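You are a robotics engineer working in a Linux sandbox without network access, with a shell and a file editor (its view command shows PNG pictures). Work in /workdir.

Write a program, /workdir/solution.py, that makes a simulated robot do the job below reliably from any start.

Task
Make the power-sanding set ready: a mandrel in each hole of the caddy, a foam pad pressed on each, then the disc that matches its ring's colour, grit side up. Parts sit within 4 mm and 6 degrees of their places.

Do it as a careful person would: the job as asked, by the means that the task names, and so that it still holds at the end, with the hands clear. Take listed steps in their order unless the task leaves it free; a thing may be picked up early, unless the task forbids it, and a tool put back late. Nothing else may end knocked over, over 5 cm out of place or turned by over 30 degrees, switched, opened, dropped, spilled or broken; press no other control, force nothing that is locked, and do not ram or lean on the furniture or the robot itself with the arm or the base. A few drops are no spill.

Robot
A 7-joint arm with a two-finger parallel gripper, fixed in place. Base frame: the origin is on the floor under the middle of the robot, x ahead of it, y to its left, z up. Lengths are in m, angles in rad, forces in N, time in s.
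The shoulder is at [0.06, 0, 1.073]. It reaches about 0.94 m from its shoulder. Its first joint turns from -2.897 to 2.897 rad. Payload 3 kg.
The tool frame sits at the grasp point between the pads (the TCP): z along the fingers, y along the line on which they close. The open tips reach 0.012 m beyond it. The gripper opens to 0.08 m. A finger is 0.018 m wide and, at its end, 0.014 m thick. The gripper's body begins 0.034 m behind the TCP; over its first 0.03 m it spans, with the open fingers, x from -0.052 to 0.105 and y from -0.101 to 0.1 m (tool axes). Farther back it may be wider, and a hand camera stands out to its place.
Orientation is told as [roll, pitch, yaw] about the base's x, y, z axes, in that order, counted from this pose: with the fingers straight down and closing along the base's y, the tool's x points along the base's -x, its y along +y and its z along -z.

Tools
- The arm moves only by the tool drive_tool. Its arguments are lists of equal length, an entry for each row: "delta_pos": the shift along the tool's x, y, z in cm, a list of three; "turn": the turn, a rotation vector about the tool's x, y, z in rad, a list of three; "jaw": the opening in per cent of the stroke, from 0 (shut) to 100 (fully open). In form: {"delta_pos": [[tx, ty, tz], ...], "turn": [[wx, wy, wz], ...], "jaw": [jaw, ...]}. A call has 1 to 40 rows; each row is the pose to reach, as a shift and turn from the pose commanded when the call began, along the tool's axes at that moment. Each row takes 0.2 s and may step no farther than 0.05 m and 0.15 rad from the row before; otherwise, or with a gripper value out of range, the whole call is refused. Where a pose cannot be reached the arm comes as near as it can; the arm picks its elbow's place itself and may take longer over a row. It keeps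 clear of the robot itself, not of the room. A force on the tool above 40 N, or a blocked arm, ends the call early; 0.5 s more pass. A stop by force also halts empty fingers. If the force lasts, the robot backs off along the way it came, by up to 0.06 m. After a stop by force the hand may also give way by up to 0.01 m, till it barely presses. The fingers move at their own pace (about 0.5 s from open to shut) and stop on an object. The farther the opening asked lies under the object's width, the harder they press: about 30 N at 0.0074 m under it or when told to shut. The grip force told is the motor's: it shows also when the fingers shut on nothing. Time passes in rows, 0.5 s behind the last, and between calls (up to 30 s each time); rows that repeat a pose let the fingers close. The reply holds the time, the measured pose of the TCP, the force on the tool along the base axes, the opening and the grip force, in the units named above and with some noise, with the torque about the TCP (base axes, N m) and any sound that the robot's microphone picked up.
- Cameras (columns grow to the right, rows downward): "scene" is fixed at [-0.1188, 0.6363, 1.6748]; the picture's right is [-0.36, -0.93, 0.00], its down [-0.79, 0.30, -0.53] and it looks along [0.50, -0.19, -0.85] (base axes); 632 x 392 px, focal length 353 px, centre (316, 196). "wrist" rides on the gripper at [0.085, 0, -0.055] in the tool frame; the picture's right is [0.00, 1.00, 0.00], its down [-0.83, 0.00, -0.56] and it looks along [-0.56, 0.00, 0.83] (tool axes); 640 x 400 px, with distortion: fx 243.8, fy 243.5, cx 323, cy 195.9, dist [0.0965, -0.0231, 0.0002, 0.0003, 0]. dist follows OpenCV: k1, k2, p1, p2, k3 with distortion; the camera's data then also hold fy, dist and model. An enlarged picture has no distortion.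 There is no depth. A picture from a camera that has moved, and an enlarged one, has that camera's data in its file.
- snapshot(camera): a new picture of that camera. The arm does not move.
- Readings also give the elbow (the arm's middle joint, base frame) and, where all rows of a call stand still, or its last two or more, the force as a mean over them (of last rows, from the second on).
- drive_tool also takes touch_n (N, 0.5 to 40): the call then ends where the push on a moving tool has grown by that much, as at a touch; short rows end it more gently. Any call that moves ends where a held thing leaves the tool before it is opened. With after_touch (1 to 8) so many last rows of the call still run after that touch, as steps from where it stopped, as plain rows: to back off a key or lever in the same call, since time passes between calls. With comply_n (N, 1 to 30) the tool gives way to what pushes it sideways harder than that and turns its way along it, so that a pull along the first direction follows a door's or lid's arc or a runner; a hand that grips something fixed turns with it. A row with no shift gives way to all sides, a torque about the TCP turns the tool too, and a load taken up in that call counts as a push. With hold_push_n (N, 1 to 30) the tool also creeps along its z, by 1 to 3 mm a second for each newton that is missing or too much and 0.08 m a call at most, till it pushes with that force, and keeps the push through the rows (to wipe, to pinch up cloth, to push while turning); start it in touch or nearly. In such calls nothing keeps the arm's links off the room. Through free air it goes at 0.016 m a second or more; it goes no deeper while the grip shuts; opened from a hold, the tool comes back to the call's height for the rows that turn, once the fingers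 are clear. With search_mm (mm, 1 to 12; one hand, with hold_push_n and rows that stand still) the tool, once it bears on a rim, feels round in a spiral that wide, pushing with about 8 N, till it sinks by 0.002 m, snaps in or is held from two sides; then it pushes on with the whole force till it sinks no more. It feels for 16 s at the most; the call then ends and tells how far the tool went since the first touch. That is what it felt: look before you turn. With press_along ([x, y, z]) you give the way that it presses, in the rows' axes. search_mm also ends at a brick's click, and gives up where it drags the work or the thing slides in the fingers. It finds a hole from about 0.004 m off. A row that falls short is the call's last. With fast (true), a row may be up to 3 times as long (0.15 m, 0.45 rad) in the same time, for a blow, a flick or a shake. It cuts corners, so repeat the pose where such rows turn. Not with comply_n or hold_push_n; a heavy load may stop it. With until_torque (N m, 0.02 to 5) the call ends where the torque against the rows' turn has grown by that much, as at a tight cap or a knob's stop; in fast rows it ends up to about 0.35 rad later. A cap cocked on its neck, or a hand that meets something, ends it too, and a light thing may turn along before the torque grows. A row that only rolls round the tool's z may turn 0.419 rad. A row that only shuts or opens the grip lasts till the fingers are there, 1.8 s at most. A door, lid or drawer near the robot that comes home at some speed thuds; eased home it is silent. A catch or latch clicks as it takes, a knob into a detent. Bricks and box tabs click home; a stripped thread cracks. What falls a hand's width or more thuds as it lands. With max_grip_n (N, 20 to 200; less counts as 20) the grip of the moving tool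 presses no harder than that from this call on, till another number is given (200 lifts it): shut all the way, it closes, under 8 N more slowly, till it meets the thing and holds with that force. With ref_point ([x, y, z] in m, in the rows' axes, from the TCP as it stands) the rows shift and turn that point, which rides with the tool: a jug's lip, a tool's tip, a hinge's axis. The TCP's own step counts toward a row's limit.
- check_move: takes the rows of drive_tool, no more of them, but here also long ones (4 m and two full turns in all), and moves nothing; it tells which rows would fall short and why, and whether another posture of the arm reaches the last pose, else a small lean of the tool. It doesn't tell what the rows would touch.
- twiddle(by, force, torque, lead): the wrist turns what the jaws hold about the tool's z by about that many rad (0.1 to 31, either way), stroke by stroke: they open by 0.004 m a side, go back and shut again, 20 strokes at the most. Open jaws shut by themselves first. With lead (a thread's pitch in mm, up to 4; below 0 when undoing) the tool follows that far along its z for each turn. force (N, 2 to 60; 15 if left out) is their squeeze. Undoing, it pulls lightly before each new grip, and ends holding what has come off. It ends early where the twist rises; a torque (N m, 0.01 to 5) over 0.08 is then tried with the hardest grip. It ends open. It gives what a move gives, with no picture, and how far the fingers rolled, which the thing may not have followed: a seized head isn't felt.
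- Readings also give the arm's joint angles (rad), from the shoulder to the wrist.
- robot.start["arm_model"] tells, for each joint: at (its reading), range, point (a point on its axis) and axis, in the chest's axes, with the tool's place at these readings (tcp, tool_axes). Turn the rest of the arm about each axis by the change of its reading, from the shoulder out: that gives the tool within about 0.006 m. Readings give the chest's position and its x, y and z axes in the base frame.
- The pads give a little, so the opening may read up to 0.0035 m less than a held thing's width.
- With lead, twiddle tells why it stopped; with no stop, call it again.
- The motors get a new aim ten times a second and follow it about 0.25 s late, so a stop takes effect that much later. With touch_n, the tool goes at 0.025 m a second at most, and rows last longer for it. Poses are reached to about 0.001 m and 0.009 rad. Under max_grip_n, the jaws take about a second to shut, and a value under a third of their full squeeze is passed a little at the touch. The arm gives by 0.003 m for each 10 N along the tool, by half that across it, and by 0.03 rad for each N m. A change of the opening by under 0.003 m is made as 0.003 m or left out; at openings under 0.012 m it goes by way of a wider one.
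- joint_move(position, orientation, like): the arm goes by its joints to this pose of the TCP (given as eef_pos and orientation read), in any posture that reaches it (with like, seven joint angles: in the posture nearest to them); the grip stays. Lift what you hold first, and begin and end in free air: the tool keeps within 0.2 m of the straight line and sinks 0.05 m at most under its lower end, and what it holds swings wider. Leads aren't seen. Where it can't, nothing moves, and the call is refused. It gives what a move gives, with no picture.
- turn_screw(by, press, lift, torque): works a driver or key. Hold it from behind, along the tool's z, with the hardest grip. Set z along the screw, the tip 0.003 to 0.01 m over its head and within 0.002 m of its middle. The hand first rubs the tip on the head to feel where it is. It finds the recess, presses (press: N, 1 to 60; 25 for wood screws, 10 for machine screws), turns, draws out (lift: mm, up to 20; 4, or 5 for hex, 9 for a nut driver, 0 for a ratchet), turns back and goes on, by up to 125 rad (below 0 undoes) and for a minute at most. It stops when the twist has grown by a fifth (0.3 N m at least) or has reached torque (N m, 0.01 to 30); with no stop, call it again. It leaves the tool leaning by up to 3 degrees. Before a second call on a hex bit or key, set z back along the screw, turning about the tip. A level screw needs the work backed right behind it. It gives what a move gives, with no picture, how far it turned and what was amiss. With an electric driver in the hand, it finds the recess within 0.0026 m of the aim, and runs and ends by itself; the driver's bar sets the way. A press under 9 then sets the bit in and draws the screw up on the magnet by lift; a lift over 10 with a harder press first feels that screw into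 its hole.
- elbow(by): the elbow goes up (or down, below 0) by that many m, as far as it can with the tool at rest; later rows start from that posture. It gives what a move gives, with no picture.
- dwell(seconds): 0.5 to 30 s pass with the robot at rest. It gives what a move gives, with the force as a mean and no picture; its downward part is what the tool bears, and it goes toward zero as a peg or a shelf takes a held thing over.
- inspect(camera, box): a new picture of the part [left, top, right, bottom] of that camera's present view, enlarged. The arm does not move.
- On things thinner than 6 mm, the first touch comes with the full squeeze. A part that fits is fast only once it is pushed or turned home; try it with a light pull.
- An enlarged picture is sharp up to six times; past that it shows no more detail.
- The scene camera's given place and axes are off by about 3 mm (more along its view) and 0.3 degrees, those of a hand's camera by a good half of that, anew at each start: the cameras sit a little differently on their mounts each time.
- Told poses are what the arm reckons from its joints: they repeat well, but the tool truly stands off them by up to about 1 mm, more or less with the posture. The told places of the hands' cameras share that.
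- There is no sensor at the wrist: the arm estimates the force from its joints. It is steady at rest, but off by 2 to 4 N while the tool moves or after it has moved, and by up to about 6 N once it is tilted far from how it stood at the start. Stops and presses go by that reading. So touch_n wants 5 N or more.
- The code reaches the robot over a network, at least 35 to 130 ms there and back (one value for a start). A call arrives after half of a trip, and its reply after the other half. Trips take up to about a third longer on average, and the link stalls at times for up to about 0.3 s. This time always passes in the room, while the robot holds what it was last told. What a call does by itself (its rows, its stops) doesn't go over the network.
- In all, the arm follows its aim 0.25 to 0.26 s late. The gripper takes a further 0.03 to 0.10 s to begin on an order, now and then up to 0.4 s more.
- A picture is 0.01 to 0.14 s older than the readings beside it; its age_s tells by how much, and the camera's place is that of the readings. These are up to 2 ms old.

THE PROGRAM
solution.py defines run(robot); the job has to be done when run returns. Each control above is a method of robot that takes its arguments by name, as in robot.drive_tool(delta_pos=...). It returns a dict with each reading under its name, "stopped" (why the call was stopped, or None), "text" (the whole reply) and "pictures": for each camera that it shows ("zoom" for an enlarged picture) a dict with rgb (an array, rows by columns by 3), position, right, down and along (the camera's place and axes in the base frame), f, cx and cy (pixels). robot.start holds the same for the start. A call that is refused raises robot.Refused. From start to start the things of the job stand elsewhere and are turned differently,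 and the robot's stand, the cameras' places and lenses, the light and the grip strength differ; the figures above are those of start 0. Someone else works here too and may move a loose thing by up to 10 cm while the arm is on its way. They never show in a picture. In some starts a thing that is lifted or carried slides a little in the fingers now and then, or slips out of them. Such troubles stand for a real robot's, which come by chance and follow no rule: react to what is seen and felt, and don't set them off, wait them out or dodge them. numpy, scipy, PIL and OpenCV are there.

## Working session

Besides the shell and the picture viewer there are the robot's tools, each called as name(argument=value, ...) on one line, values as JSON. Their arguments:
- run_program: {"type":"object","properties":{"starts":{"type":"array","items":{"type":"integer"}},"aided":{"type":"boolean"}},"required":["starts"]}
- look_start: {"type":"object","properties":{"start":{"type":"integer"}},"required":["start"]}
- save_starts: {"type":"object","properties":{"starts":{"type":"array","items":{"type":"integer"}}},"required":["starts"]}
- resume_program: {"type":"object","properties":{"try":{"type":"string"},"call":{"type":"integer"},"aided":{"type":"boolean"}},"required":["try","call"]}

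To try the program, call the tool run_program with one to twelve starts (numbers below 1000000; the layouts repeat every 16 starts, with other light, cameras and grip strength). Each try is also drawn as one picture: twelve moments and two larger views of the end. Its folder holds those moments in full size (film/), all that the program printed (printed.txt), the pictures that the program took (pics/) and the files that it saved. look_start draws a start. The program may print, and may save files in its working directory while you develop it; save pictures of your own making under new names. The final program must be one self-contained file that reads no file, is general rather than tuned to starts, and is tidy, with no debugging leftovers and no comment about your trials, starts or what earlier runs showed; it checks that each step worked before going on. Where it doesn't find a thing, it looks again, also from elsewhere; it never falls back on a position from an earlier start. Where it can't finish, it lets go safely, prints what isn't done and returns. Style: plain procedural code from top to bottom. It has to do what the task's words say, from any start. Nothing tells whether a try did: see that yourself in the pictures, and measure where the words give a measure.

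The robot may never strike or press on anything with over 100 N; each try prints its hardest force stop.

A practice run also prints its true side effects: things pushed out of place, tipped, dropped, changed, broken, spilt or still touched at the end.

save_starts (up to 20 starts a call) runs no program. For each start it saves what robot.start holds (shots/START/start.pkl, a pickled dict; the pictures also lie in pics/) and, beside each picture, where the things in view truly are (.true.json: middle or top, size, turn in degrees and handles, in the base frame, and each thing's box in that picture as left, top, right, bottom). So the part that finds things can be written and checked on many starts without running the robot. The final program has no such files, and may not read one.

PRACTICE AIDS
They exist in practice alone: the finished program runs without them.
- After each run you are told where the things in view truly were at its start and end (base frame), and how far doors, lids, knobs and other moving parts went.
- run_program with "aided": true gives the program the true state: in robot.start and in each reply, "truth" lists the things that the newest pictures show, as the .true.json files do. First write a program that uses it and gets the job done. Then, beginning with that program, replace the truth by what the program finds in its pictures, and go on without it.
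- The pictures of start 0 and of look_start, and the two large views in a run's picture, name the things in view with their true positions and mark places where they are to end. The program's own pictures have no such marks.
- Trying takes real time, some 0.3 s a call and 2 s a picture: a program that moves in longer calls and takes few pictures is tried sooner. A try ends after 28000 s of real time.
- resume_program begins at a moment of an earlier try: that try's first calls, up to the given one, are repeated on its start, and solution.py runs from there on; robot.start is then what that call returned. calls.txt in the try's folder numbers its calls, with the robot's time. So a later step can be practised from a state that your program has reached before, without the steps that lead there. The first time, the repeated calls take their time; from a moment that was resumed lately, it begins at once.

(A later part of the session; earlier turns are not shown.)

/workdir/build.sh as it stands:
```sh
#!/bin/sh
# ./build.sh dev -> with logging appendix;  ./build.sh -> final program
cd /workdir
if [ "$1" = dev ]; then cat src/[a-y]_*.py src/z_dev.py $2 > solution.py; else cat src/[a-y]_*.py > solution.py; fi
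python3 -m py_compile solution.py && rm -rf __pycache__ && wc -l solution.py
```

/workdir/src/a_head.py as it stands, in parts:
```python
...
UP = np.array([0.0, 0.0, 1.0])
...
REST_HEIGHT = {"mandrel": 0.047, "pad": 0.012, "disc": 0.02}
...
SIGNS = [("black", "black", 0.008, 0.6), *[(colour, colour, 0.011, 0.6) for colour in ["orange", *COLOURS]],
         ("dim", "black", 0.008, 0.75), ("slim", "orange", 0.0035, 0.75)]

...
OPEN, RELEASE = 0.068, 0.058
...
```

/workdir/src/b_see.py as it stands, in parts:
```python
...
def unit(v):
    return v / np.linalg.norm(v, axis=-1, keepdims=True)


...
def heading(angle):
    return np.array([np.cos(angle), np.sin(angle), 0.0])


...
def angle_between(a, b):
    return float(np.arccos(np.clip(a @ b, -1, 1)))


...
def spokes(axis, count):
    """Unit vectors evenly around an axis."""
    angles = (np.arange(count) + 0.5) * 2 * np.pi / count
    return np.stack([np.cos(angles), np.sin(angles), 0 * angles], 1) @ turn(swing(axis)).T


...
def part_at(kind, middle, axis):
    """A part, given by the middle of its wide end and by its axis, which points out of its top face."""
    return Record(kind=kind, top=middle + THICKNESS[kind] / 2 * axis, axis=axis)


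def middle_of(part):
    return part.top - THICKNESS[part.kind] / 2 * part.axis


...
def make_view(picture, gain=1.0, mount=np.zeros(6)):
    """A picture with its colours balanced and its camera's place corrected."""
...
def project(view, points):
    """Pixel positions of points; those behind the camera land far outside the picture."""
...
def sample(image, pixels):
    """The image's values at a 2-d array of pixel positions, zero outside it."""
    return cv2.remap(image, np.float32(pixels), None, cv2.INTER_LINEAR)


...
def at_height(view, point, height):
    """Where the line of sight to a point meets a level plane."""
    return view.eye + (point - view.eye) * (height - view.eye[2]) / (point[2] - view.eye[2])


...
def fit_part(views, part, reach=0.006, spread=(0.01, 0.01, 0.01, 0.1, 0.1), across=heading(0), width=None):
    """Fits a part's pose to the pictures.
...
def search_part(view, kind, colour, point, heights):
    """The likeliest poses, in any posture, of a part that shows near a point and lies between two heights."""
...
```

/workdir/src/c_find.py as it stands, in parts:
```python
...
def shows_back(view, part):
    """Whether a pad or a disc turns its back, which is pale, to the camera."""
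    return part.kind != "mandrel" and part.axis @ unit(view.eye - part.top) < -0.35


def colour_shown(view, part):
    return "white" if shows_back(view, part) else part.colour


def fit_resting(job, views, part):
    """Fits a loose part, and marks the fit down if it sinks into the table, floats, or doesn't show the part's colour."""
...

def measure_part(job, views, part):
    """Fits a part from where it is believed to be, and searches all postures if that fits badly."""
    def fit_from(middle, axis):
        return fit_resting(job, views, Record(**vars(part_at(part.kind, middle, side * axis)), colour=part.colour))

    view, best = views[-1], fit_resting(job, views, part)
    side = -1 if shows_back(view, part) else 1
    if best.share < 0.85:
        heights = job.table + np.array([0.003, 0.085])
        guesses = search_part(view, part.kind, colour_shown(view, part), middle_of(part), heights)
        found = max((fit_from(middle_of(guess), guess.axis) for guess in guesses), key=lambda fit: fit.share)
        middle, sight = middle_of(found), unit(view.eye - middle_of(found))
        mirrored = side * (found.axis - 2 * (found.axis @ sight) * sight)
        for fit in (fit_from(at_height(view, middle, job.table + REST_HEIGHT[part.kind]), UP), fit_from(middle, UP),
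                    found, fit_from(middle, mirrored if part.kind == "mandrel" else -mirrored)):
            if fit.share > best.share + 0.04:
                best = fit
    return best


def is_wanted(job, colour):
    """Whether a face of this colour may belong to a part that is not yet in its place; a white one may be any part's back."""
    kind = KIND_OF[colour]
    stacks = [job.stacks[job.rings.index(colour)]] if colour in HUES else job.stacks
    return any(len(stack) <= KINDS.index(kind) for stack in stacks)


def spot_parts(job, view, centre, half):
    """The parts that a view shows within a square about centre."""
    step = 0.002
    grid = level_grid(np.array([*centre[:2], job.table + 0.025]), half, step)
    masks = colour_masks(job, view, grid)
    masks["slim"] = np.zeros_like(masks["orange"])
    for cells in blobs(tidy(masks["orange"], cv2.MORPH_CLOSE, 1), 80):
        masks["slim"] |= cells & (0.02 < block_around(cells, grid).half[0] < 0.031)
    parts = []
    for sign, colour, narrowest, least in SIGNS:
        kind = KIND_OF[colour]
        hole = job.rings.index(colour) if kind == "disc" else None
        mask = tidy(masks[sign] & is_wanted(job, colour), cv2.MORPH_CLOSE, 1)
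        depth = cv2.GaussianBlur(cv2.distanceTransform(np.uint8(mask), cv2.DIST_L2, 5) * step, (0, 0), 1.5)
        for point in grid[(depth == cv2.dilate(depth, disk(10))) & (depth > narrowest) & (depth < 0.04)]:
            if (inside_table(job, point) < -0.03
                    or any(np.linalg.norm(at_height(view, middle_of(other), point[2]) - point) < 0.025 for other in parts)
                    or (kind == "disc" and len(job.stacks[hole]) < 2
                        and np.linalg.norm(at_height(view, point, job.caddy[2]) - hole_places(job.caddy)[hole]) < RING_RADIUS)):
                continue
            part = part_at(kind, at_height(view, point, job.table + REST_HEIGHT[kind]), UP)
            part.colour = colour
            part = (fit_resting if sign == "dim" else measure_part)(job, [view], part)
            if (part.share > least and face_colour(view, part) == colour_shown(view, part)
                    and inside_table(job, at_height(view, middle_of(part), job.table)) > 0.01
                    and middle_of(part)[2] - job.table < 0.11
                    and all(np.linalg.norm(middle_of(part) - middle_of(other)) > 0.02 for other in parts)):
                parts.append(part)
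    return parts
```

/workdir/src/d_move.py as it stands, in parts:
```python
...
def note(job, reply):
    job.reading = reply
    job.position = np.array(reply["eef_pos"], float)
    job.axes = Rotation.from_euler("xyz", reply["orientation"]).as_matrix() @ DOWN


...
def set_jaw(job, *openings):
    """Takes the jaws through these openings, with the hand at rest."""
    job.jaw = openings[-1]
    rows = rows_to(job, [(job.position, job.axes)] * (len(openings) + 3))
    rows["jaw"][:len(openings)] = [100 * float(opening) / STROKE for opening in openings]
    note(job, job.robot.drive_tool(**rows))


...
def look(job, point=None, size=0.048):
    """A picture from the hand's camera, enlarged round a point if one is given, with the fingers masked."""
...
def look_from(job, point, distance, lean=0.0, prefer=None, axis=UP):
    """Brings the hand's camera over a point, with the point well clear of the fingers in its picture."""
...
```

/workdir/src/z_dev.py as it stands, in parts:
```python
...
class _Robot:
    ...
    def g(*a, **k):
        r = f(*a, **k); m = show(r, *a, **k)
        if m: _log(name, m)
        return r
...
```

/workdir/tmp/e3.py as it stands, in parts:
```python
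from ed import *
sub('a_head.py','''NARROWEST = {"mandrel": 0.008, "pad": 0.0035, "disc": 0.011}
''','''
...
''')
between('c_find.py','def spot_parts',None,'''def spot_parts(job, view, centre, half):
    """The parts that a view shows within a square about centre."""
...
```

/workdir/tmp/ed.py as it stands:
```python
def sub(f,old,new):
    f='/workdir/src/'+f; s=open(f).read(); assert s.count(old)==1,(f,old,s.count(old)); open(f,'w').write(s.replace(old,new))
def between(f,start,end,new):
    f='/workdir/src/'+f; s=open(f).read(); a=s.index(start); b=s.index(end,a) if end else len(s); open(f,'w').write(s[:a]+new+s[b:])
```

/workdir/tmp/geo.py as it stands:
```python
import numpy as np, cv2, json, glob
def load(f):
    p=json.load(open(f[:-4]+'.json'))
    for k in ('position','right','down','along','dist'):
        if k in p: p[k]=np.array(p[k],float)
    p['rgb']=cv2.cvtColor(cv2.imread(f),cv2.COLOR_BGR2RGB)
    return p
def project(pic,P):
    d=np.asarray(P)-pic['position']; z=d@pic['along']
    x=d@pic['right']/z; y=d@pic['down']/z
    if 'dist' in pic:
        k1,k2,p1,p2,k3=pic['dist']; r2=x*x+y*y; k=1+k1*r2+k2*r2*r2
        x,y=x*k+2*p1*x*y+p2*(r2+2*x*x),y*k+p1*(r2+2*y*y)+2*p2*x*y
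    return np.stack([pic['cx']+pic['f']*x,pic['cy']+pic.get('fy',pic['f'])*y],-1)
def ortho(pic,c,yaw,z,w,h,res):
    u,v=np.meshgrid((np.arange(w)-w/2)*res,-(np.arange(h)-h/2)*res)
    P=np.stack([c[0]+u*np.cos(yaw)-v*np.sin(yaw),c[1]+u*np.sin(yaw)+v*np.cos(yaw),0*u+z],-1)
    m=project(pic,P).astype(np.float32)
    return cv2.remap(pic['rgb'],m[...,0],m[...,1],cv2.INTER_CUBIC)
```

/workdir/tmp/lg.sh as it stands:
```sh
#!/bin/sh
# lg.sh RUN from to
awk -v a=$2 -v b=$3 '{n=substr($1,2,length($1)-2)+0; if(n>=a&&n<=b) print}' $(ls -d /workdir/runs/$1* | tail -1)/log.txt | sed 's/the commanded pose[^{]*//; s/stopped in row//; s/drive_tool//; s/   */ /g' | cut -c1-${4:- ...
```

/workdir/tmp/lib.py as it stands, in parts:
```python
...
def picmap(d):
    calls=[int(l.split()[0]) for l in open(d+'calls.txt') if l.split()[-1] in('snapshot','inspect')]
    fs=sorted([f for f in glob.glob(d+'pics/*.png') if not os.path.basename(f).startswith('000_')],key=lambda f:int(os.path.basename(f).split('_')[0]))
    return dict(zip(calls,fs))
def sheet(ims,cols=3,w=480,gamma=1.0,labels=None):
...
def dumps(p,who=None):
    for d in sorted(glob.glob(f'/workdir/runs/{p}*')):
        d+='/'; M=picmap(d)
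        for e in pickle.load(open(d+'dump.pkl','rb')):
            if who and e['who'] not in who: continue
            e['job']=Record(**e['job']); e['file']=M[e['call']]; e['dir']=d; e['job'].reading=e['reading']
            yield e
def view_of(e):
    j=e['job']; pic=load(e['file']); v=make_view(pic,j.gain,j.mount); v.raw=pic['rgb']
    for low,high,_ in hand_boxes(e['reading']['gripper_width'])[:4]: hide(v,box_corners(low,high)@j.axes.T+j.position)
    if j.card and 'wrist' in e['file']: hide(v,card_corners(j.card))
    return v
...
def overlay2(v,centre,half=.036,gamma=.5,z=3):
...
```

View /workdir/tmp/a.png

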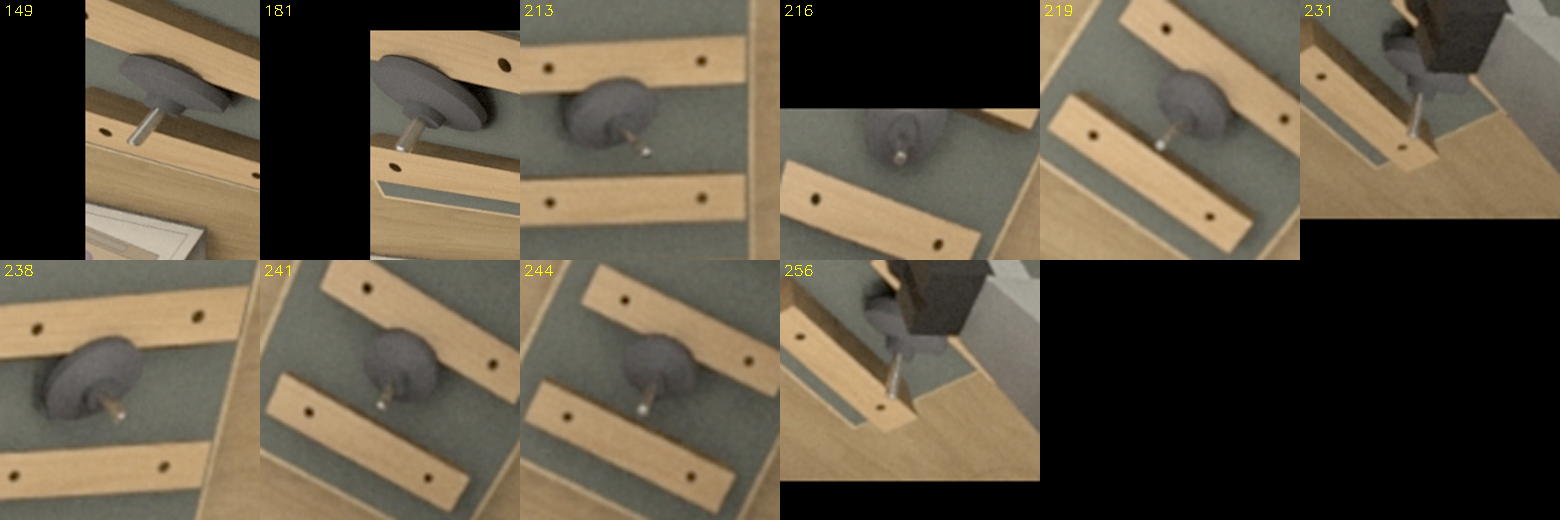

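```bash
cd /workdir/tmp; cat > t23.py <<'EOF'
from lib import *
ims=[];labs=[]
c0=np.array([.279,.535,.783])
for e in dumps('043_start213'):
    if e['call'] not in (114,149,181,213,219,238,241,244): continue
    j=e['job']; v=view_of(e)
    T=[t for t in e['truth'] if t['name']=='sanding mandrel' and np.linalg.norm(t['centre']-c0)<.01]
    if T: print(T[0])
    tilt=np.radians(T[0]['tilt'] if T else 140)
    fits=[]
    for az in np.radians(np.arange(0,360,20)):
        ax=np.sin(tilt)*heading(az)+np.cos(tilt)*UP
        fits.append(fit_part([v],Record(kind='mandrel',top=c0+.0235*ax,axis=ax)))
    f=max(fits,key=lambda f:f.share); f=fit_part([v],f); ims.append(overlay2(v,middle_of(f),.05,.6,4)); labs.append(e['call']); f.colour='black'
    G=search_part(v,'mandrel','black',middle_of(f)+[.005,.005,0],j.table+np.array([.003,.085]))
    print(e['call'],'share %.2f resting %.2f'%(f.share,fit_resting(j,[v],f).share),f.axis,middle_of(f)*1e3,[(round(np.degrees(angle_between(g.axis,f.axis))),round(1e3*np.linalg.norm(middle_of(g)-middle_of(f)))) for g in G])
sheet(ims,4,400,1,labs)
EOF
python3 t23.py
```

```text
{'name': 'sanding mandrel', 'centre': [0.279, 0.534, 0.783], 'size': [0.05, 0.05, 0.047], 'yaw': 166.0, 'tilt': 145, 'foot_top_z': [0.743, 0.822]}
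114 share 0.76 resting 0.75 [-0.44 -0.38 -0.81] [270.69 526.   766.34] [(144, 38), (132, 38), (1, 11), (149, 37), (10, 37), (33, 24), (35, 11)]
{'name': 'sanding mandrel', 'centre': [0.279, 0.534, 0.783], 'size': [0.05, 0.05, 0.047], 'yaw': 166.0, 'tilt': 145, 'foot_top_z': [0.743, 0.822]}
149 share 0.70 resting 0.70 [-0.49 -0.39 -0.78] [271.32 525.7  766.31] [(8, 19), (13, 38), (36, 2), (13, 42), (8, 20), (13, 2), (150, 44)]
{'name': 'sanding mandrel', 'centre': [0.279, 0.534, 0.783], 'size': [0.05, 0.05, 0.047], 'yaw': 166.0, 'tilt': 145, 'foot_top_z': [0.743, 0.822]}
181 share 0.72 resting 0.72 [-0.43 -0.38 -0.82] [272.45 525.28 764.45] [(9, 13), (166, 13), (139, 14), (151, 32), (152, 32), (167, 23), (126, 14)]
{'name': 'sanding mandrel', 'centre': [0.279, 0.534, 0.783], 'size': [0.05, 0.05, 0.047], 'yaw': 166.0, 'tilt': 145, 'foot_top_z': [0.743, 0.822]}
213 share 0.64 resting 0.63 [-0.42 -0.37 -0.83] [271.7  527.87 763.45] [(172, 26), (156, 26), (172, 8), (173, 40), (159, 9), (159, 40), (156, 9)]
{'name': 'sanding mandrel', 'centre': [0.279, 0.534, 0.783], 'size': [0.05, 0.05, 0.047], 'yaw': 166.0, 'tilt': 145, 'foot_top_z': [0.743, 0.822]}
219 share 0.73 resting 0.73 [-0.43 -0.37 -0.82] [271.36 525.98 766.63] [(164, 28), (156, 28), (147, 28), (147, 59), (177, 3), (147, 33), (141, 9)]
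{'name': 'sanding mandrel', 'centre': [0.279, 0.534, 0.783], 'size': [0.05, 0.05, 0.047], 'yaw': 166.0, 'tilt': 145, 'foot_top_z': [0.743, 0.822]}
238 share 0.68 resting 0.69 [-0.44 -0.35 -0.83] [267.45 531.37 757.22] [(176, 18), (165, 17), (159, 18), (171, 49), (159, 49), (165, 17), (158, 18)]
{'name': 'sanding mandrel', 'centre': [0.279, 0.534, 0.783], 'size': [0.05, 0.05, 0.047], 'yaw': 166.0, 'tilt': 145, 'foot_top_z': [0.743, 0.822]}
241 share 0.68 resting 0.69 [-0.41 -0.36 -0.84] [272.05 526.5  761.05] [(167, 20), (152, 20), (159, 20), (171, 9), (175, 20), (150, 20), (152, 37)]
{'name': 'sanding mandrel', 'centre': [0.279, 0.534, 0.783], 'size': [0.05, 0.05, 0.047], 'yaw': 166.0, 'tilt': 145, 'foot_top_z': [0.743, 0.822]}
244 share 0.67 resting 0.67 [-0.43 -0.37 -0.82] [271.75 526.95 763.82] [(153, 23), (149, 60), (149, 35), (166, 6), (167, 23), (166, 23), (164, 60)]
```

View /workdir/tmp/a.png

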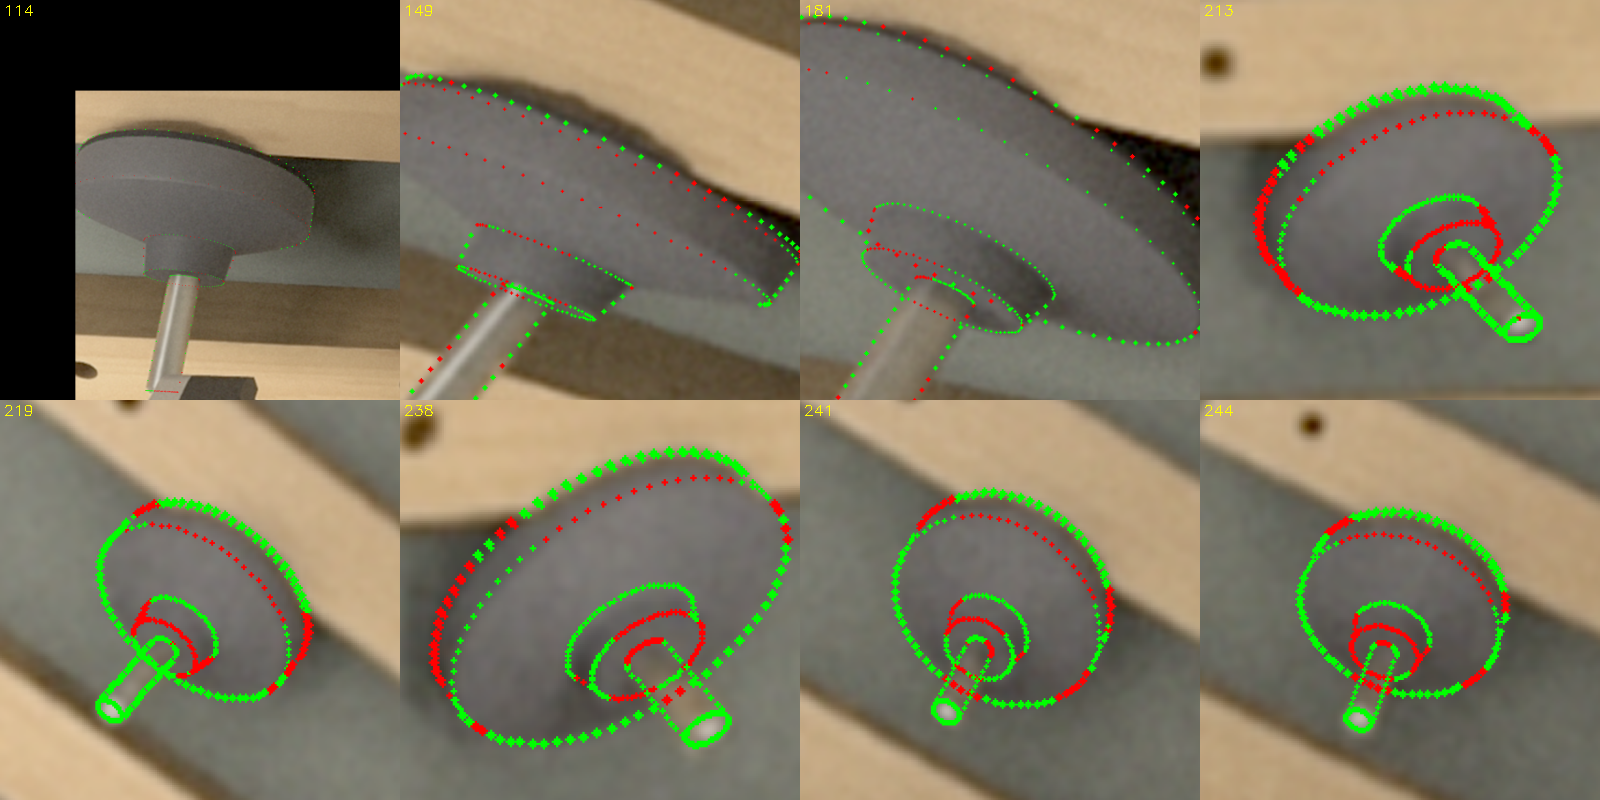

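```bash
cd /workdir/tmp; cat base.py; sed -n '205,213p' ../runs/043_start213/calls.txt; ../tmp/lg.sh 043_start213 200 226 150
```

```text
import numpy as np, cv2, pickle
from scipy.spatial.transform import Rotation as Rot
R0=np.diag([-1.,1.,-1.])
def rot_of(o): return Rot.from_euler('xyz',o).as_matrix()@R0
def down(yaw): return rot_of([0,0,yaw])
class Arm:
    def __init__(s,robot):
        s.r=robot; s.last=robot.start; s.jaw=100
        s.sync()
    def sync(s):
        s.p=np.array(s.last['eef_pos'],float); s.R=rot_of(s.last['orientation'])
    def go(s,p,R=None,jaw=None,step=0.045,astep=0.14,hold=0,**kw):
        p=np.array(p,float); R=s.R if R is None else R
        if jaw is not None: s.jaw=jaw
        while True:
            d=s.R.T@(p-s.p); w=Rot.from_matrix(s.R.T@R).as_rotvec()
            n=max(1,int(np.ceil(max(np.linalg.norm(d)/step,np.linalg.norm(w)/astep))))
            m=min(n,40-hold)
            f=[(i+1)/n for i in range(m)]+[m/n]*hold
            s.last=s.r.drive_tool(delta_pos=[list(map(float,d*100*a)) for a in f],turn=[list(map(float,w*a)) for a in f],jaw=[float(s.jaw)]*len(f),**kw)
            if s.last['stopped']:
                s.sync(); return s.last
            s.p=s.p+s.R@d*f[-1]; s.R=s.R@Rot.from_rotvec(w*f[-1]).as_matrix()
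            if m==n: return s.last
def zoom_at(robot,cam,P,size,pic):
    d=np.array(P)-pic['position']; z=d@pic['along']
    x=d@pic['right']/z; y=d@pic['down']/z
    if 'dist' in pic:
        r2=x*x+y*y; k=1+pic['dist'][0]*r2+pic['dist'][1]*r2*r2; x*=k;y*=k
    u=pic['cx']+pic['f']*x; v=pic['cy']+pic['f']*y
    w=size*pic['f']/z/2; h=w*0.62
    H,W=pic['rgb'].shape[:2]
    return robot.inspect(camera=cam,box=[max(0,int(u-w)),max(0,int(v-h)),min(W,int(u+w)),min(H,int(v+h))])
def show(tag,r):
    print(tag,r['eef_pos'],r['orientation'][:2],'F',r.get('mean force',r['force']),'w',r['gripper_width'],r['gripper_force'],(r['stopped'] or '')[:60],[ (k,r[k]) for k in r if 'sound' in k or 'hear' in k or 'went' in k])
def near(r,p,d=0.04):
    for t in r['truth']:
        if np.linalg.norm(np.array(t['centre'])[:2]-np.array(p)[:2])<d: print('    ',t['name'],t['centre'],t['tilt'],t['foot_top_z'])
def look(robot,P,size=0.14):
    r=robot.snapshot(camera='wrist'); near(r,P)
    zoom_at(robot,'wrist',P,size,r['pictures']['wrist'])
def tz(robot,P):
    r=robot.snapshot(camera='wrist')
    return sorted([(t['name'][:1],t['centre'],t['tilt']) for t in r['truth'] if np.linalg.norm(np.array(t['centre'])[:2]-np.array(P)[:2])<0.03])
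def free(a,p,jaw):
    a.go(a.p+[0,0,0.03],hold=2); a.sync(); a.go(p,jaw=jaw,hold=4); a.sync(); a.go(p,hold=2); a.sync()
def pull(a,robot,P,zg,jaw=44,tag='',back=0.0075):
    free(a,[P[0],P[1],zg+0.03],85); a.go([P[0],P[1],zg],step=0.02,hold=2); z=a.last['eef_pos'][2]
    a.go(a.p,jaw=jaw,hold=4); f=a.last.get('mean force')
    a.go(a.p+[0,0,0.008],step=0.004,hold=2)
    print(tag,'pull z',z,f,tz(robot,P))
    a.go(a.p-[0,0,back],step=0.004,hold=3); print('    back',a.last.get('mean force')); a.go(a.p,jaw=85,hold=4)
def push(a,robot,P,ztop,N):
    free(a,[P[0],P[1],ztop+0.04],0); a.go([P[0],P[1],ztop+0.015],step=0.01,hold=2); f0=np.array(a.last['mean force'])
    a.go(a.p,hold=14,hold_push_n=N); a.sync(); z=a.p[2]
    a.go(a.p,hold=2); print('push',N,np.round(a.last['mean force']-f0,1),z,[(k,a.last[k]) for k in a.last if 'hear' in k],tz(robot,P))
205 226.8 s drive_tool
206 227.8 s drive_tool
207 229.7 s drive_tool
208 232.2 s drive_tool
209 233.6 s drive_tool
210 233.6 s inspect
211 233.8 s check_move
212 236.5 s drive_tool
213 236.6 s snapshot
[201] measure_held True share 1.00 top [0.1, -0.2, -1.7] axis [0.3, -0.3] w 35.9 f 16 ERR [0.3, -0.3, -1.6] truetilt 0
[207] STOP 6: the force on the tool changed by as much as was asked; {} [0.3061, 0.2696, 0.7964] 0.0359
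[207] lower_mandrel True off [0.5, 0.1, -0.3]
[210] is_seated BIAS mandrel -0.37 -0.00 -0.75 aim 0.32 -0.09 0.49 lean 0
[210] is_seated True hole 5 share 0.91 off [0.1, -0.1, -0.3] tilt 0.3 ERR [-0.0, -0.6, -1.9] truetilt 0
[225] follow_caddy True share 0.87 moved 0.8
[225] survey loose [0, 6, 6] stacks [1, 1, 0, 1, 1, 1] trays 5
```

```bash
cd /workdir/tmp; cat > res.py <<'EOF'
import glob as _glob
def _resume(robot, folder, call):
    entry = [e for e in _pk.load(open('/workdir/runs/%s/dump.pkl' % folder, 'rb')) if e['call'] <= call][-1]
    robot.start['arm_model'] = _pk.load(open(_glob.glob('/workdir/shots/*/start.pkl')[0], 'rb'))['arm_model']
    job = Record(**entry['job']); job.robot = robot; job.held = None; job.jaw = OPEN
    note(job, robot.start); set_jaw(job, OPEN)
    job.camera = make_view(robot.snapshot(camera='wrist')['pictures']['wrist'])
    job.camera.eye, job.camera.axes = (job.camera.eye - job.position) @ job.axes, job.camera.axes @ job.axes
    return job
EOF
cat > x1.py <<'EOF'
def _run(robot):
    job = _resume(robot, '043_start213', 212)
    p = np.array([.2715, .526, .766])
    for prefer in (-1.0, 0.9, 2.8):
        look_from(job, p, 0.24, -0.15, prefer); look(job)
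        look_from(job, p, 0.19, 0, prefer); look(job); look(job, p, .055)
        look_from(job, p, 0.14, 0.4, prefer); look(job, p, .048)
EOF
cd ..; ./build.sh dev "tmp/res.py tmp/x1.py"
```

```text
1734 solution.py
```

resume_program(try="043_start213", call=212, aided=true)

```text
start 213: the program ran to its end; ended at 261 s after 33 calls; force stops 0; side effects: none; picture: runs/044_start213/film.png
truly, at the start (base frame, m): mandrel caddy middle [0.394, 0.279, 0.758], turned -149.0 degrees; sanding mandrel middle [0.091, 0.592, 0.763], turned 165.0 degrees; foam pad middle [0.498, 0.053, 0.755], turned 70.0 degrees; abrasive disc middle [0.739, 0.199, 0.76], turned -47.0 degrees; sanding mandrel middle [0.092, 0.474, 0.772], turned 119.0 degrees; foam pad middle [0.594, -0.019, 0.755], turned 36.0 degrees; abrasive disc middle [0.627, 0.208, 0.76], turned -47.0 degrees; sanding mandrel middle [0.169, 0.667, 0.763], turned -49.0 degrees; foam pad middle [0.651, -0.075, 0.751], turned -109.0 degrees; abrasive disc middle [0.794, 0.139, 0.76], turned -47.0 degrees; sanding mandrel middle [0.275, 0.478, 0.772], turned -49.0 degrees; foam pad middle [0.572, 0.156, 0.755], turned -47.0 degrees; abrasive disc middle [0.739, 0.087, 0.76], turned -47.0 degrees; sanding mandrel middle [0.239, 0.577, 0.772], turned -105.0 degrees; foam pad middle [0.627, 0.096, 0.755], turned -47.0 degrees; abrasive disc middle [0.683, 0.148, 0.76], turned -47.0 degrees
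truly, at the end (base frame, m): mandrel caddy middle [0.394, 0.279, 0.758], turned -149.0 degrees; sanding mandrel middle [0.422, 0.234, 0.776], turned 98.0 degrees; foam pad middle [0.498, 0.053, 0.755], turned 70.0 degrees; abrasive disc middle [0.739, 0.199, 0.76], turned -47.0 degrees; sanding mandrel middle [0.374, 0.312, 0.776], turned 83.0 degrees; foam pad middle [0.594, -0.019, 0.755], turned 36.0 degrees; abrasive disc middle [0.627, 0.208, 0.76], turned -47.0 degrees; sanding mandrel middle [0.306, 0.27, 0.776], turned -79.0 degrees; foam pad middle [0.651, -0.075, 0.751], turned -109.0 degrees; abrasive disc middle [0.794, 0.139, 0.76], turned -47.0 degrees; sanding mandrel middle [0.443, 0.354, 0.776], turned -71.0 degrees; foam pad middle [0.572, 0.156, 0.755], turned -47.0 degrees; abrasive disc middle [0.739, 0.087, 0.76], turned -47.0 degrees; sanding mandrel middle [0.279, 0.534, 0.783], turned 166.0 degrees; foam pad middle [0.627, 0.096, 0.755], turned -47.0 degrees; abrasive disc middle [0.683, 0.148, 0.76], turned -47.0 degrees
```

```bash
cd /workdir/tmp; cat > t24.py <<'EOF'
from lib import *
ims=[];labs=[]
true=part_at('mandrel',np.array([.2715,.526,.766]),unit(np.array([-.43,-.38,-.82]))); true.colour='black'
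def shank(v,f):
    pts=f.top-np.linspace(.026,.0465,12)[:,None]*f.axis
    s=unit(v.eye-pts); t=((middle_of(f)-pts)@f.axis)/(s@f.axis); rad=np.linalg.norm(pts+t[:,None]*s-middle_of(f),axis=1)
    ratio=sample(v.tones,project(v,pts)[None])[0,:,0]/np.median(sample(v.tones,project(v,middle_of(f)+.016*spokes(f.axis,24))[None])[0,:,0])
    front=(t<0)&(rad<.022)
    return '%d/%.1f'%(front.sum(),np.median(ratio[front]) if front.any() else 0)
for run,calls in (('044',None),('043_start213',(149,181,213,219,238,241,244))):
  for e in dumps(run):
    if calls and e['call'] not in calls: continue
    j=e['job']; v=view_of(e); f=fit_resting(j,[v],true); m=middle_of(f); sight=unit(v.eye-m); mir=f.axis-2*(f.axis@sight)*sight
    alts=[fit_resting(j,[v],Record(**vars(part_at('mandrel',m,a)),colour='black')) for a in (-f.axis,mir,-mir,UP)]
    G=search_part(v,'mandrel','black',m+[.005,.005,0],j.table+np.array([.003,.085]))
    F=[fit_resting(j,[v],Record(**vars(g),colour='black')) for g in G]
    print(e['call'],e['file'][-8:-4],'ang %3.0f true %.2f %s'%(np.degrees(angle_between(f.axis,sight)),f.share,shank(v,f)),'alts',' '.join('%.2f(%.0f %s)'%(a.share,np.degrees(angle_between(a.axis,f.axis)),shank(v,a)) for a in alts),'| found',' '.join('%.2f(%.0f)'%(a.share,np.degrees(angle_between(a.axis,f.axis))) for a in sorted(F,key=lambda a:-a.share)[:4]))
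    c=np.int32(project(v,m)); r=int(.05*v.focal[0]/((m-v.eye)@v.axes[2])); im=cv2.copyMakeBorder(v.raw,r,r,r,r,0)
    ims.append(cv2.resize(im[c[1]:c[1]+2*r,c[0]:c[0]+2*r],(260,260),interpolation=cv2.INTER_CUBIC)); labs.append(e['call'])
sheet(ims[:12],6,260,.7,labs)
EOF
python3 t24.py
```

```text
5 rist ang 132 true 0.70 0/0.0 alts 0.57(178 0/0.0) 0.69(84 0/0.0) 0.58(96 0/0.0) 0.26(146 0/0.0) | found 0.59(75) 0.55(139) 0.51(138) 0.48(176)
8 rist ang 123 true 0.73 0/0.0 alts 0.52(180 0/0.0) 0.61(70 0/0.0) 0.50(108 0/0.0) 0.24(145 0/0.0) | found 0.74(0) 0.70(66) 0.51(172) 0.46(154)Traceback (most recent call last):
  File "/workdir/tmp/t24.py", line 11, in <module>
    for e in dumps(run):
             ~~~~~^^^^^
  File "/workdir/tmp/lib.py", line 31, in dumps
    e['job']=Record(**e['job']); e['file']=M[e['call']]; e['dir']=d; e['job'].reading=e['reading']
                                           ~^^^^^^^^^^^
KeyError: 9
```

View /workdir/tmp/a.png

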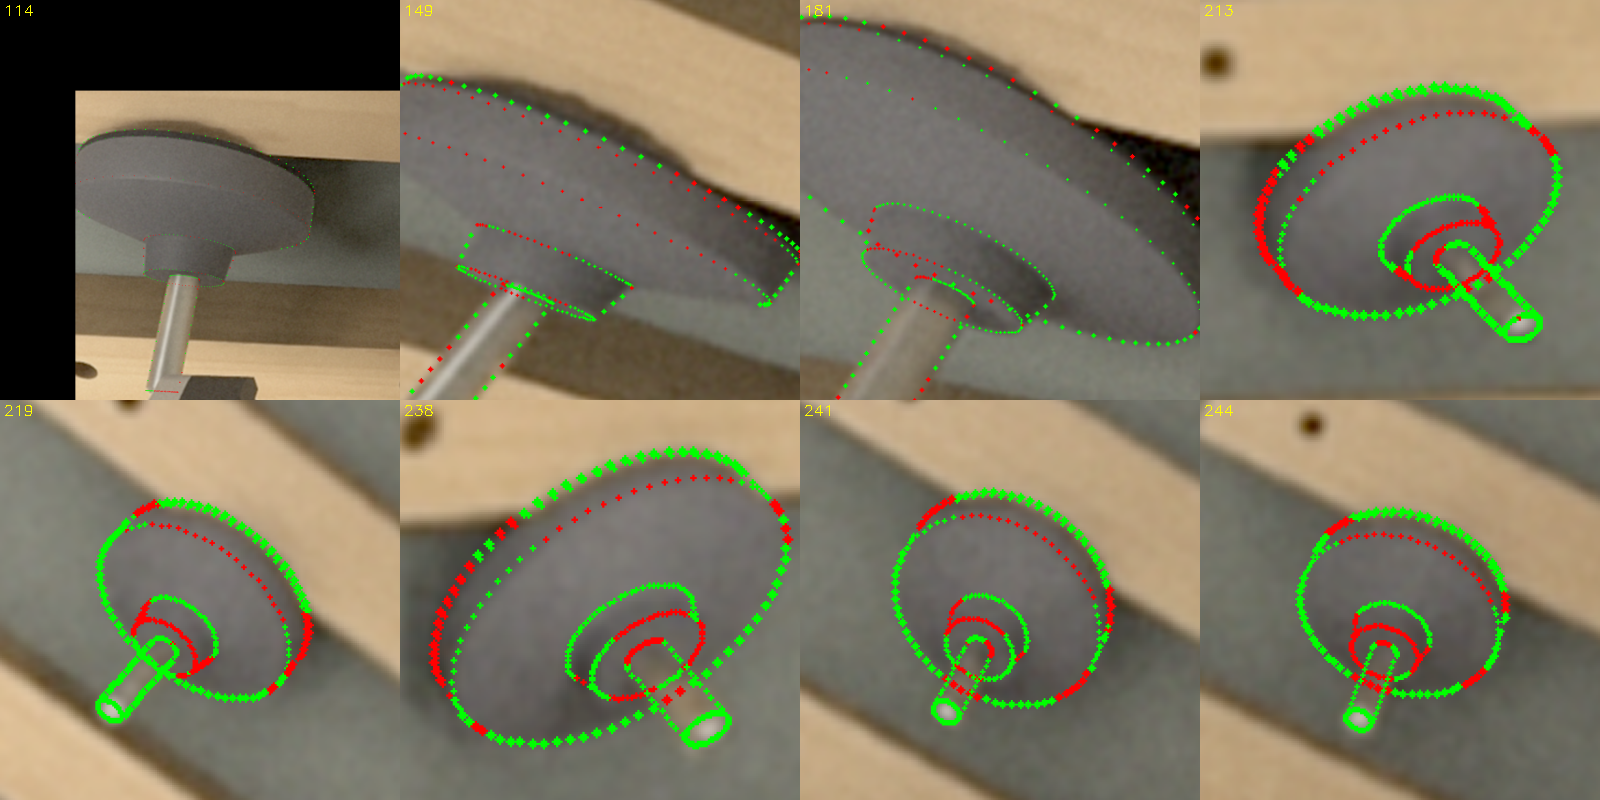

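```bash
cd /workdir/tmp; head -3 ../runs/044_start213/calls.txt; tail -3 ../runs/044_start213/calls.txt; ls ../runs/044_start213/pics | grep png | tr '\n' ' '; cat ../runs/044_start213/log.txt
```

```text
1 1.9 s drive_tool
2 2.0 s check_move
3 4.3 s drive_tool
243 259.3 s check_move
244 260.9 s drive_tool
245 260.9 s inspect
246_wrist.png 249_wrist.png 252_wrist.png 253_zoom.png 256_zoom.png 261_wrist.png 264_wrist.png 265_zoom.png 268_zoom.png 271_wrist.png 274_wrist.png 275_zoom.png 278_zoom.png [33] stacks [1, 1, 0, 1, 1, 0]
[33] end: clock 260.9 cpu 1
[33] RESULT ??? 1?? ??? 1?? 1?? 0?? worst 1.3 mm 0 deg
```

```bash
cd /workdir/tmp; python3 - <<'EOF'
s=open('lib.py').read()
s=s.replace("    return dict(zip(calls,fs))","    if len(fs)<len(calls)-5:\n        n=int(open(d+'log.txt').read().split('\\n')[-2].split(']')[0][1:]); last=int(open(d+'calls.txt').read().split('\\n')[-2].split()[0]); calls=[c-(last-n) for c in calls[-len(fs):]]\n    return dict(zip(calls,fs))")
open('lib.py','w').write(s)
EOF
python3 t24.py
```

```text
5 rist ang 132 true 0.70 0/0.0 alts 0.57(178 0/0.0) 0.69(84 0/0.0) 0.58(96 0/0.0) 0.26(146 0/0.0) | found 0.59(75) 0.55(139) 0.51(138) 0.48(176)
8 rist ang 123 true 0.73 0/0.0 alts 0.52(180 0/0.0) 0.61(70 0/0.0) 0.50(108 0/0.0) 0.24(145 0/0.0) | found 0.74(0) 0.70(66) 0.51(172) 0.46(154)
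9 zoom ang 122 true 0.73 0/0.0 alts 0.50(180 0/0.0) 0.53(67 0/0.0) 0.42(113 0/0.0) 0.17(144 0/0.0) | found 0.72(0) 0.71(0) 0.53(64) 0.26(28)
12 zoom ang 100 true 0.82 0/0.0 alts 0.21(179 0/0.0) 0.55(19 0/0.0) 0.29(159 0/0.0) 0.11(149 0/0.0) | found 0.83(0) 0.49(4) 0.44(25) 0.23(10)
16 rist ang 139 true 0.81 1/1.0 alts 0.78(178 0/0.0) 0.75(99 0/0.0) 0.61(80 1/1.1) 0.50(147 0/0.0) | found 0.73(179) 0.57(146) 0.55(147) 0.51(156)
19 rist ang 134 true 0.73 0/0.0 alts 0.72(179 0/0.0) 0.73(88 0/0.0) 0.63(92 0/0.0) 0.49(150 0/0.0) | found 0.76(98) 0.59(172) 0.55(142) 0.45(156)
20 zoom ang 134 true 0.77 0/0.0 alts 0.68(180 0/0.0) 0.59(86 0/0.0) 0.42(92 0/0.0) 0.22(148 0/0.0) | found 0.47(171) 0.45(97) 0.27(142) 0.23(156)
23 zoom ang 121 true 0.77 0/0.0 alts 0.51(179 0/0.0) 0.48(67 0/0.0) 0.39(115 0/0.0) 0.08(148 0/0.0) | found 0.77(0) 0.57(63) 0.36(144) 0.35(98)
26 rist ang 160 true 0.76 12/1.2 alts 0.74(174 0/0.0) 0.62(146 0/0.0) 0.63(35 12/1.1) 0.63(148 0/0.0) | found 0.70(167) 0.68(160) 0.68(166) 0.67(137)
29 rist ang 168 true 0.81 12/2.1 alts 0.77(177 0/0.0) 0.68(157 0/0.0) 0.69(23 12/0.8) 0.67(152 0/0.0) | found 0.80(176) 0.75(162) 0.74(164) 0.67(166)
30 zoom ang 168 true 0.83 12/2.2 alts 0.89(178 0/0.0) 0.75(160 0/0.0) 0.75(19 12/1.0) 0.74(158 0/0.0) | found 0.89(177) 0.77(160) 0.75(174) 0.71(158)
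33 zoom ang 168 true 0.90 12/1.1 alts 0.90(179 0/0.0) 0.95(158 0/0.0) 0.79(23 12/0.6) 0.32(155 0/0.0) | found 0.97(158) 0.87(180) 0.84(179) 0.82(157)
149 rist ang 103 true 0.66 0/0.0 alts 0.43(179 0/0.0) 0.70(24 0/0.0) 0.49(155 0/0.0) 0.23(148 0/0.0) | found 0.71(23) 0.66(1) 0.65(1) 0.52(43)
181 rist ang 118 true 0.72 0/0.0 alts 0.52(178 0/0.0) 0.69(55 0/0.0) 0.54(124 0/0.0) 0.13(149 0/0.0) | found 0.73(0) 0.46(122) 0.37(170) 0.20(169)
213 rist ang 134 true 0.63 0/0.0 alts 0.58(180 0/0.0) 0.64(86 0/0.0) 0.57(92 0/0.0) 0.49(145 0/0.0) | found 0.62(158) 0.61(171) 0.60(163) 0.60(170)
219 rist ang 130 true 0.73 0/0.0 alts 0.62(180 0/0.0) 0.70(79 0/0.0) 0.58(101 0/0.0) 0.51(142 0/0.0) | found 0.63(179) 0.52(143) 0.44(143) 0.35(140)
238 rist ang 137 true 0.65 1/0.9 alts 0.57(179 0/0.0) 0.64(95 0/0.0) 0.52(85 1/1.0) 0.53(147 0/0.0) | found 0.67(169) 0.64(162) 0.63(164) 0.52(168)
241 rist ang 141 true 0.69 3/1.0 alts 0.56(180 0/0.0) 0.72(101 0/0.0) 0.52(79 2/1.1) 0.43(146 0/0.0) | found 0.64(151) 0.60(177) 0.41(176) 0.37(149)
244 rist ang 138 true 0.67 1/1.0 alts 0.62(179 0/0.0) 0.69(95 0/0.0) 0.53(85 1/1.1) 0.50(144 0/0.0) | found 0.64(169) 0.61(146) 0.56(147) 0.48(165)
```

View /workdir/tmp/a.png

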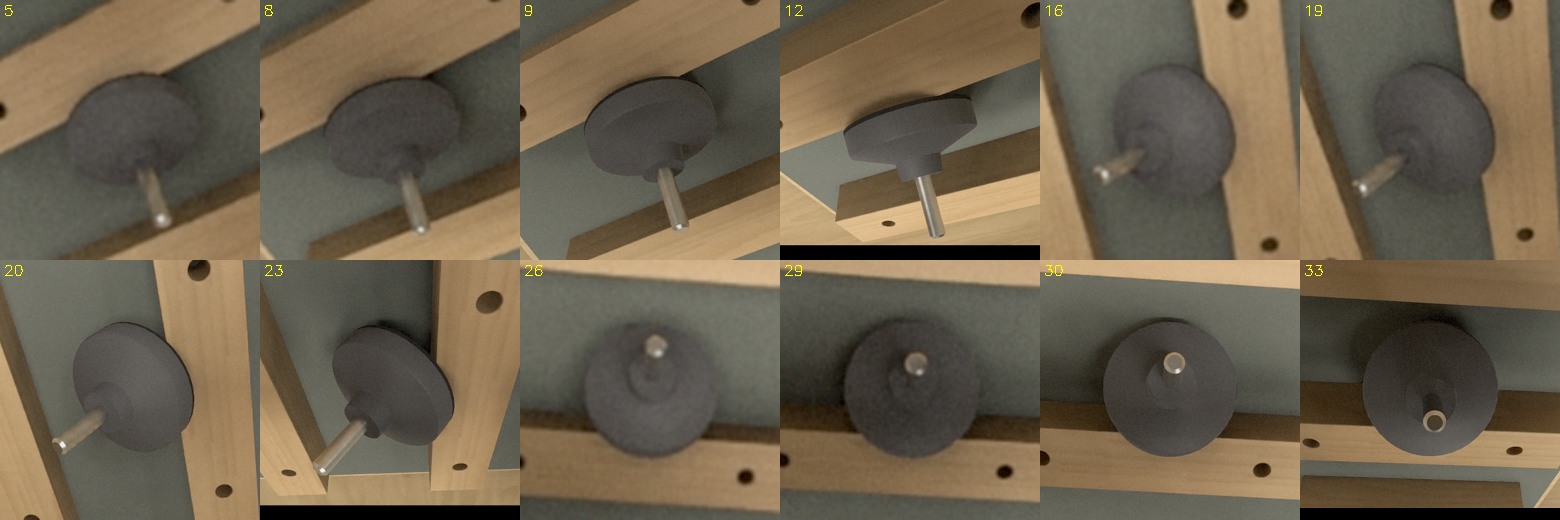

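```bash
cd /workdir/tmp && cat > e4.py <<'EOF'
from ed import *
between('c_find.py','def measure_part','def is_wanted','''def measure_part(job, views, part):
    """Fits a part from where it is believed to be; if that fits badly, searches all postures and those that look alike."""
    def fit_from(middle, axis):
        return fit_resting(job, views, Record(**vars(part_at(part.kind, middle, side * axis)), colour=part.colour))

    view, best = views[-1], fit_resting(job, views, part)
    if best.share > 0.85:
        return best
    side = -1 if shows_back(view, part) else 1
    guesses = search_part(view, part.kind, colour_shown(view, part), middle_of(part), job.table + np.array([0.003, 0.085]))
    found = sorted((fit_from(middle_of(guess), guess.axis) for guess in guesses), key=lambda fit: -fit.share)[:2]
    middle = middle_of(found[0])
    upright = [fit_from(at_height(view, middle, job.table + REST_HEIGHT[part.kind]), UP), fit_from(middle, UP)]
    for fit in found[:]:
        axis, sight = side * fit.axis, unit(view.eye - middle_of(fit))
        mirrored = 2 * (axis @ sight) * sight - axis
        found += [fit_from(middle_of(fit), twin) for twin in [mirrored, -mirrored, -axis][:3 if part.kind == "mandrel" else 1]]
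    for fit in [*upright, max(found, key=lambda fit: fit.share)]:
        if fit.share > best.share + 0.04:
            best = fit
    return best


''')
sub('c_find.py','''            part = (fit_resting if sign == "dim" else measure_part)(job, [view], part)
''','''            part = measure_part(job, [view], part)
''')
sub('a_head.py','("dim", "black", 0.008, 0.75)','("dim", "black", 0.008, 0.6)')
EOF
python3 e4.py && python3 t22.py 043_start213 "[.2715,.526,.766]" 114 262 black | cut -c1-150; python3 t12.py 035 034 042 | cut -c1-350
```

```text
117 fit_one dist 0.32 depth [2. 4.] [] direct 0.74 raw 0.75 tilt 153 err [ 6.  4. -5.] black [238.25   0.06   0.29]
149 fit_one dist 0.28 depth [3. 4.] [] direct 0.71 raw 0.69 tilt 123 err [-1. -1.  0.] black [224.44   0.09   0.26]
181 fit_one dist 0.25 depth [2. 4.] [] direct 0.73 raw 0.72 tilt 145 err [ 1. -1. -2.] black [247.     0.07   0.23]
213 overview dist 0.53 depth [ 5. 21.] [('black', 0.66, 33)] direct 0.65 raw 0.65 tilt 69 err [ 13. -15.  27.] black [229.1    0.1    0.22]
216 overview dist 0.44 depth [ 1. 14.] [] direct 0.71 raw 0.70 tilt 28 err [12.  2. 61.] black [305.75   0.04   0.17]
219 overview dist 0.46 depth [ 2. 18.] [('black', 0.73, 145)] direct 0.73 raw 0.73 tilt 145 err [-1. -0.  4.] black [234.56   0.09   0.26]
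238 overview dist 0.52 depth [ 5. 22.] [('black', 0.71, 64)] direct 0.71 raw 0.71 tilt 65 err [ 15. -13.  27.] black [229.42   0.09   0.23]
241 overview dist 0.43 depth [ 3. 22.] [('black', 0.67, 147)] direct 0.67 raw 0.68 tilt 146 err [-0.  0. -0.] black [236.56   0.09   0.22]
244 overview dist 0.46 depth [17. 23.] [('black', 0.6, 2)] direct 0.60 raw 0.62 tilt 2 err [ 1.  1. 23.] black [70.51  0.05  0.18]
035_start208 n=18 t=11 max [ 7. 11.] med [3. 2.] F black [284 560 806] t112 s0.65 e72 in24; F black [655 136 772] t76 s0.66 e513 in-0; MISSED sanding mandrel [0.397, 0.824, 0.763] 0
035_start209 n=16 t=17 max [13. 22.] med [3. 2.] F black [241 546 827] t101 s0.64 e66 in29; F black [762 106 772] t71 s0.64 e560 in-1
035_start210 n=16 t=13 max [10. 17.] med [5. 3.] F black [409 481 805] t106 s0.61 e168 in20; F black [216 524 783] t0 s0.61 e89 in-7
035_start211 n=16 t=18 max [11. 12.] med [3. 2.] F black [707 191 770] t70 s0.62 e550 in-3
035_start212 n=16 t=12 max [ 9. 17.] med [6. 3.] 
035_start213 n=16 t=16 max [11. 14.] med [4. 3.] F black [189 544 826] t74 s0.60 e77 in30
035_start214 n=16 t=13 max [11.  5.] med [3. 2.] F black [287 670 776] t77 s0.68 e101 in-2; F black [640 195 771] t70 s0.63 e600 in-1; F black [694 250 770] t72 s0.62 e608 in-2
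035_start215 n=16 t=18 max [17. 32.] med [4. 3.] F black [323 784 771] t43 s0.88 e210 in92; F black [356 538 812] t84 s0.69 e64 in20; F black [213 637 781] t76 s0.61 e102 in-1; F black [727 139 771] t71 s0.66 e555 in-2
035_start216 n=16 t=15 max [ 9. 16.] med [4. 3.] F black [323 344 776] t35 s0.61 e51 in-9
035_start217 n=16 t=11 max [16. 34.] med [5. 3.] 
035_start218 n=16 t=19 max [ 8. 11.] med [2. 3.] F black [232 720 775] t35 s0.83 e22 in5; MISSED sanding mandrel [0.229, 0.713, 0.772] 0
035_start219 n=16 t=34 max [13. 47.] med [2. 1.] F black [279 861 777] t33 s0.80 e197 in107; F black [642 116 774] t74 s0.62 e612 in-0; F black [689 171 800] t74 s0.62 e610 in26
s/034_start1 n=16 t=29 max [14. 34.] med [4. 3.] F black [230 589 811] t22 s0.60 e74 in19; F black [763 104 771] t71 s0.64 e561 in-2; F black [725  61 764] t75 s0.62 e564 in-9
s/034_start2 n=17 t=17 max [16. 20.] med [4. 3.] F black [404 490 774] t106 s0.62 e102 in1; F black [666  26 786] t92 s0.61 e464 in13
s/034_start3 n=18 t=19 max [10. 12.] med [4. 3.] 
s/034_start5 n=16 t=18 max [8. 6.] med [5. 2.] F black [238 576 811] t3 s0.75 e21 in21; MISSED sanding mandrel [0.239, 0.577, 0.772] 0
s/034_start6 n=16 t=17 max [9. 5.] med [4. 2.] F black [159 860 777] t51 s0.89 e22 in40; F black [287 659 803] t74 s0.72 e102 in10; F black [641 195 770] t72 s0.60 e601 in-3; F black [683 252 799] t73 s0.63 e598 in25; MISSED sanding mandrel [0.16, 0.854, 0.763] 0
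s/034_start9 n=17 t=18 max [17. 34.] med [5. 3.] F black [287 470 824] t83 s0.61 e88 in27; F black [241 629 806] t105 s0.67 e67 in9; MISSED sanding mandrel [0.228, 0.682, 0.757] 67
042_start209 n=16 t=21 max [12. 22.] med [4. 3.] F black [724  64 764] t75 s0.60 e561 in-9
042_start212 n=16 t=13 max [13. 27.] med [6. 4.] 
042_start215 n=16 t=21 max [ 7. 18.] med [4. 2.] F black [155 432 770] t99 s0.64 e34 in-3; F black [686  98 771] t72 s0.62 e554 in-1; F black [718 140 800] t75 s0.65 e547 in27
```

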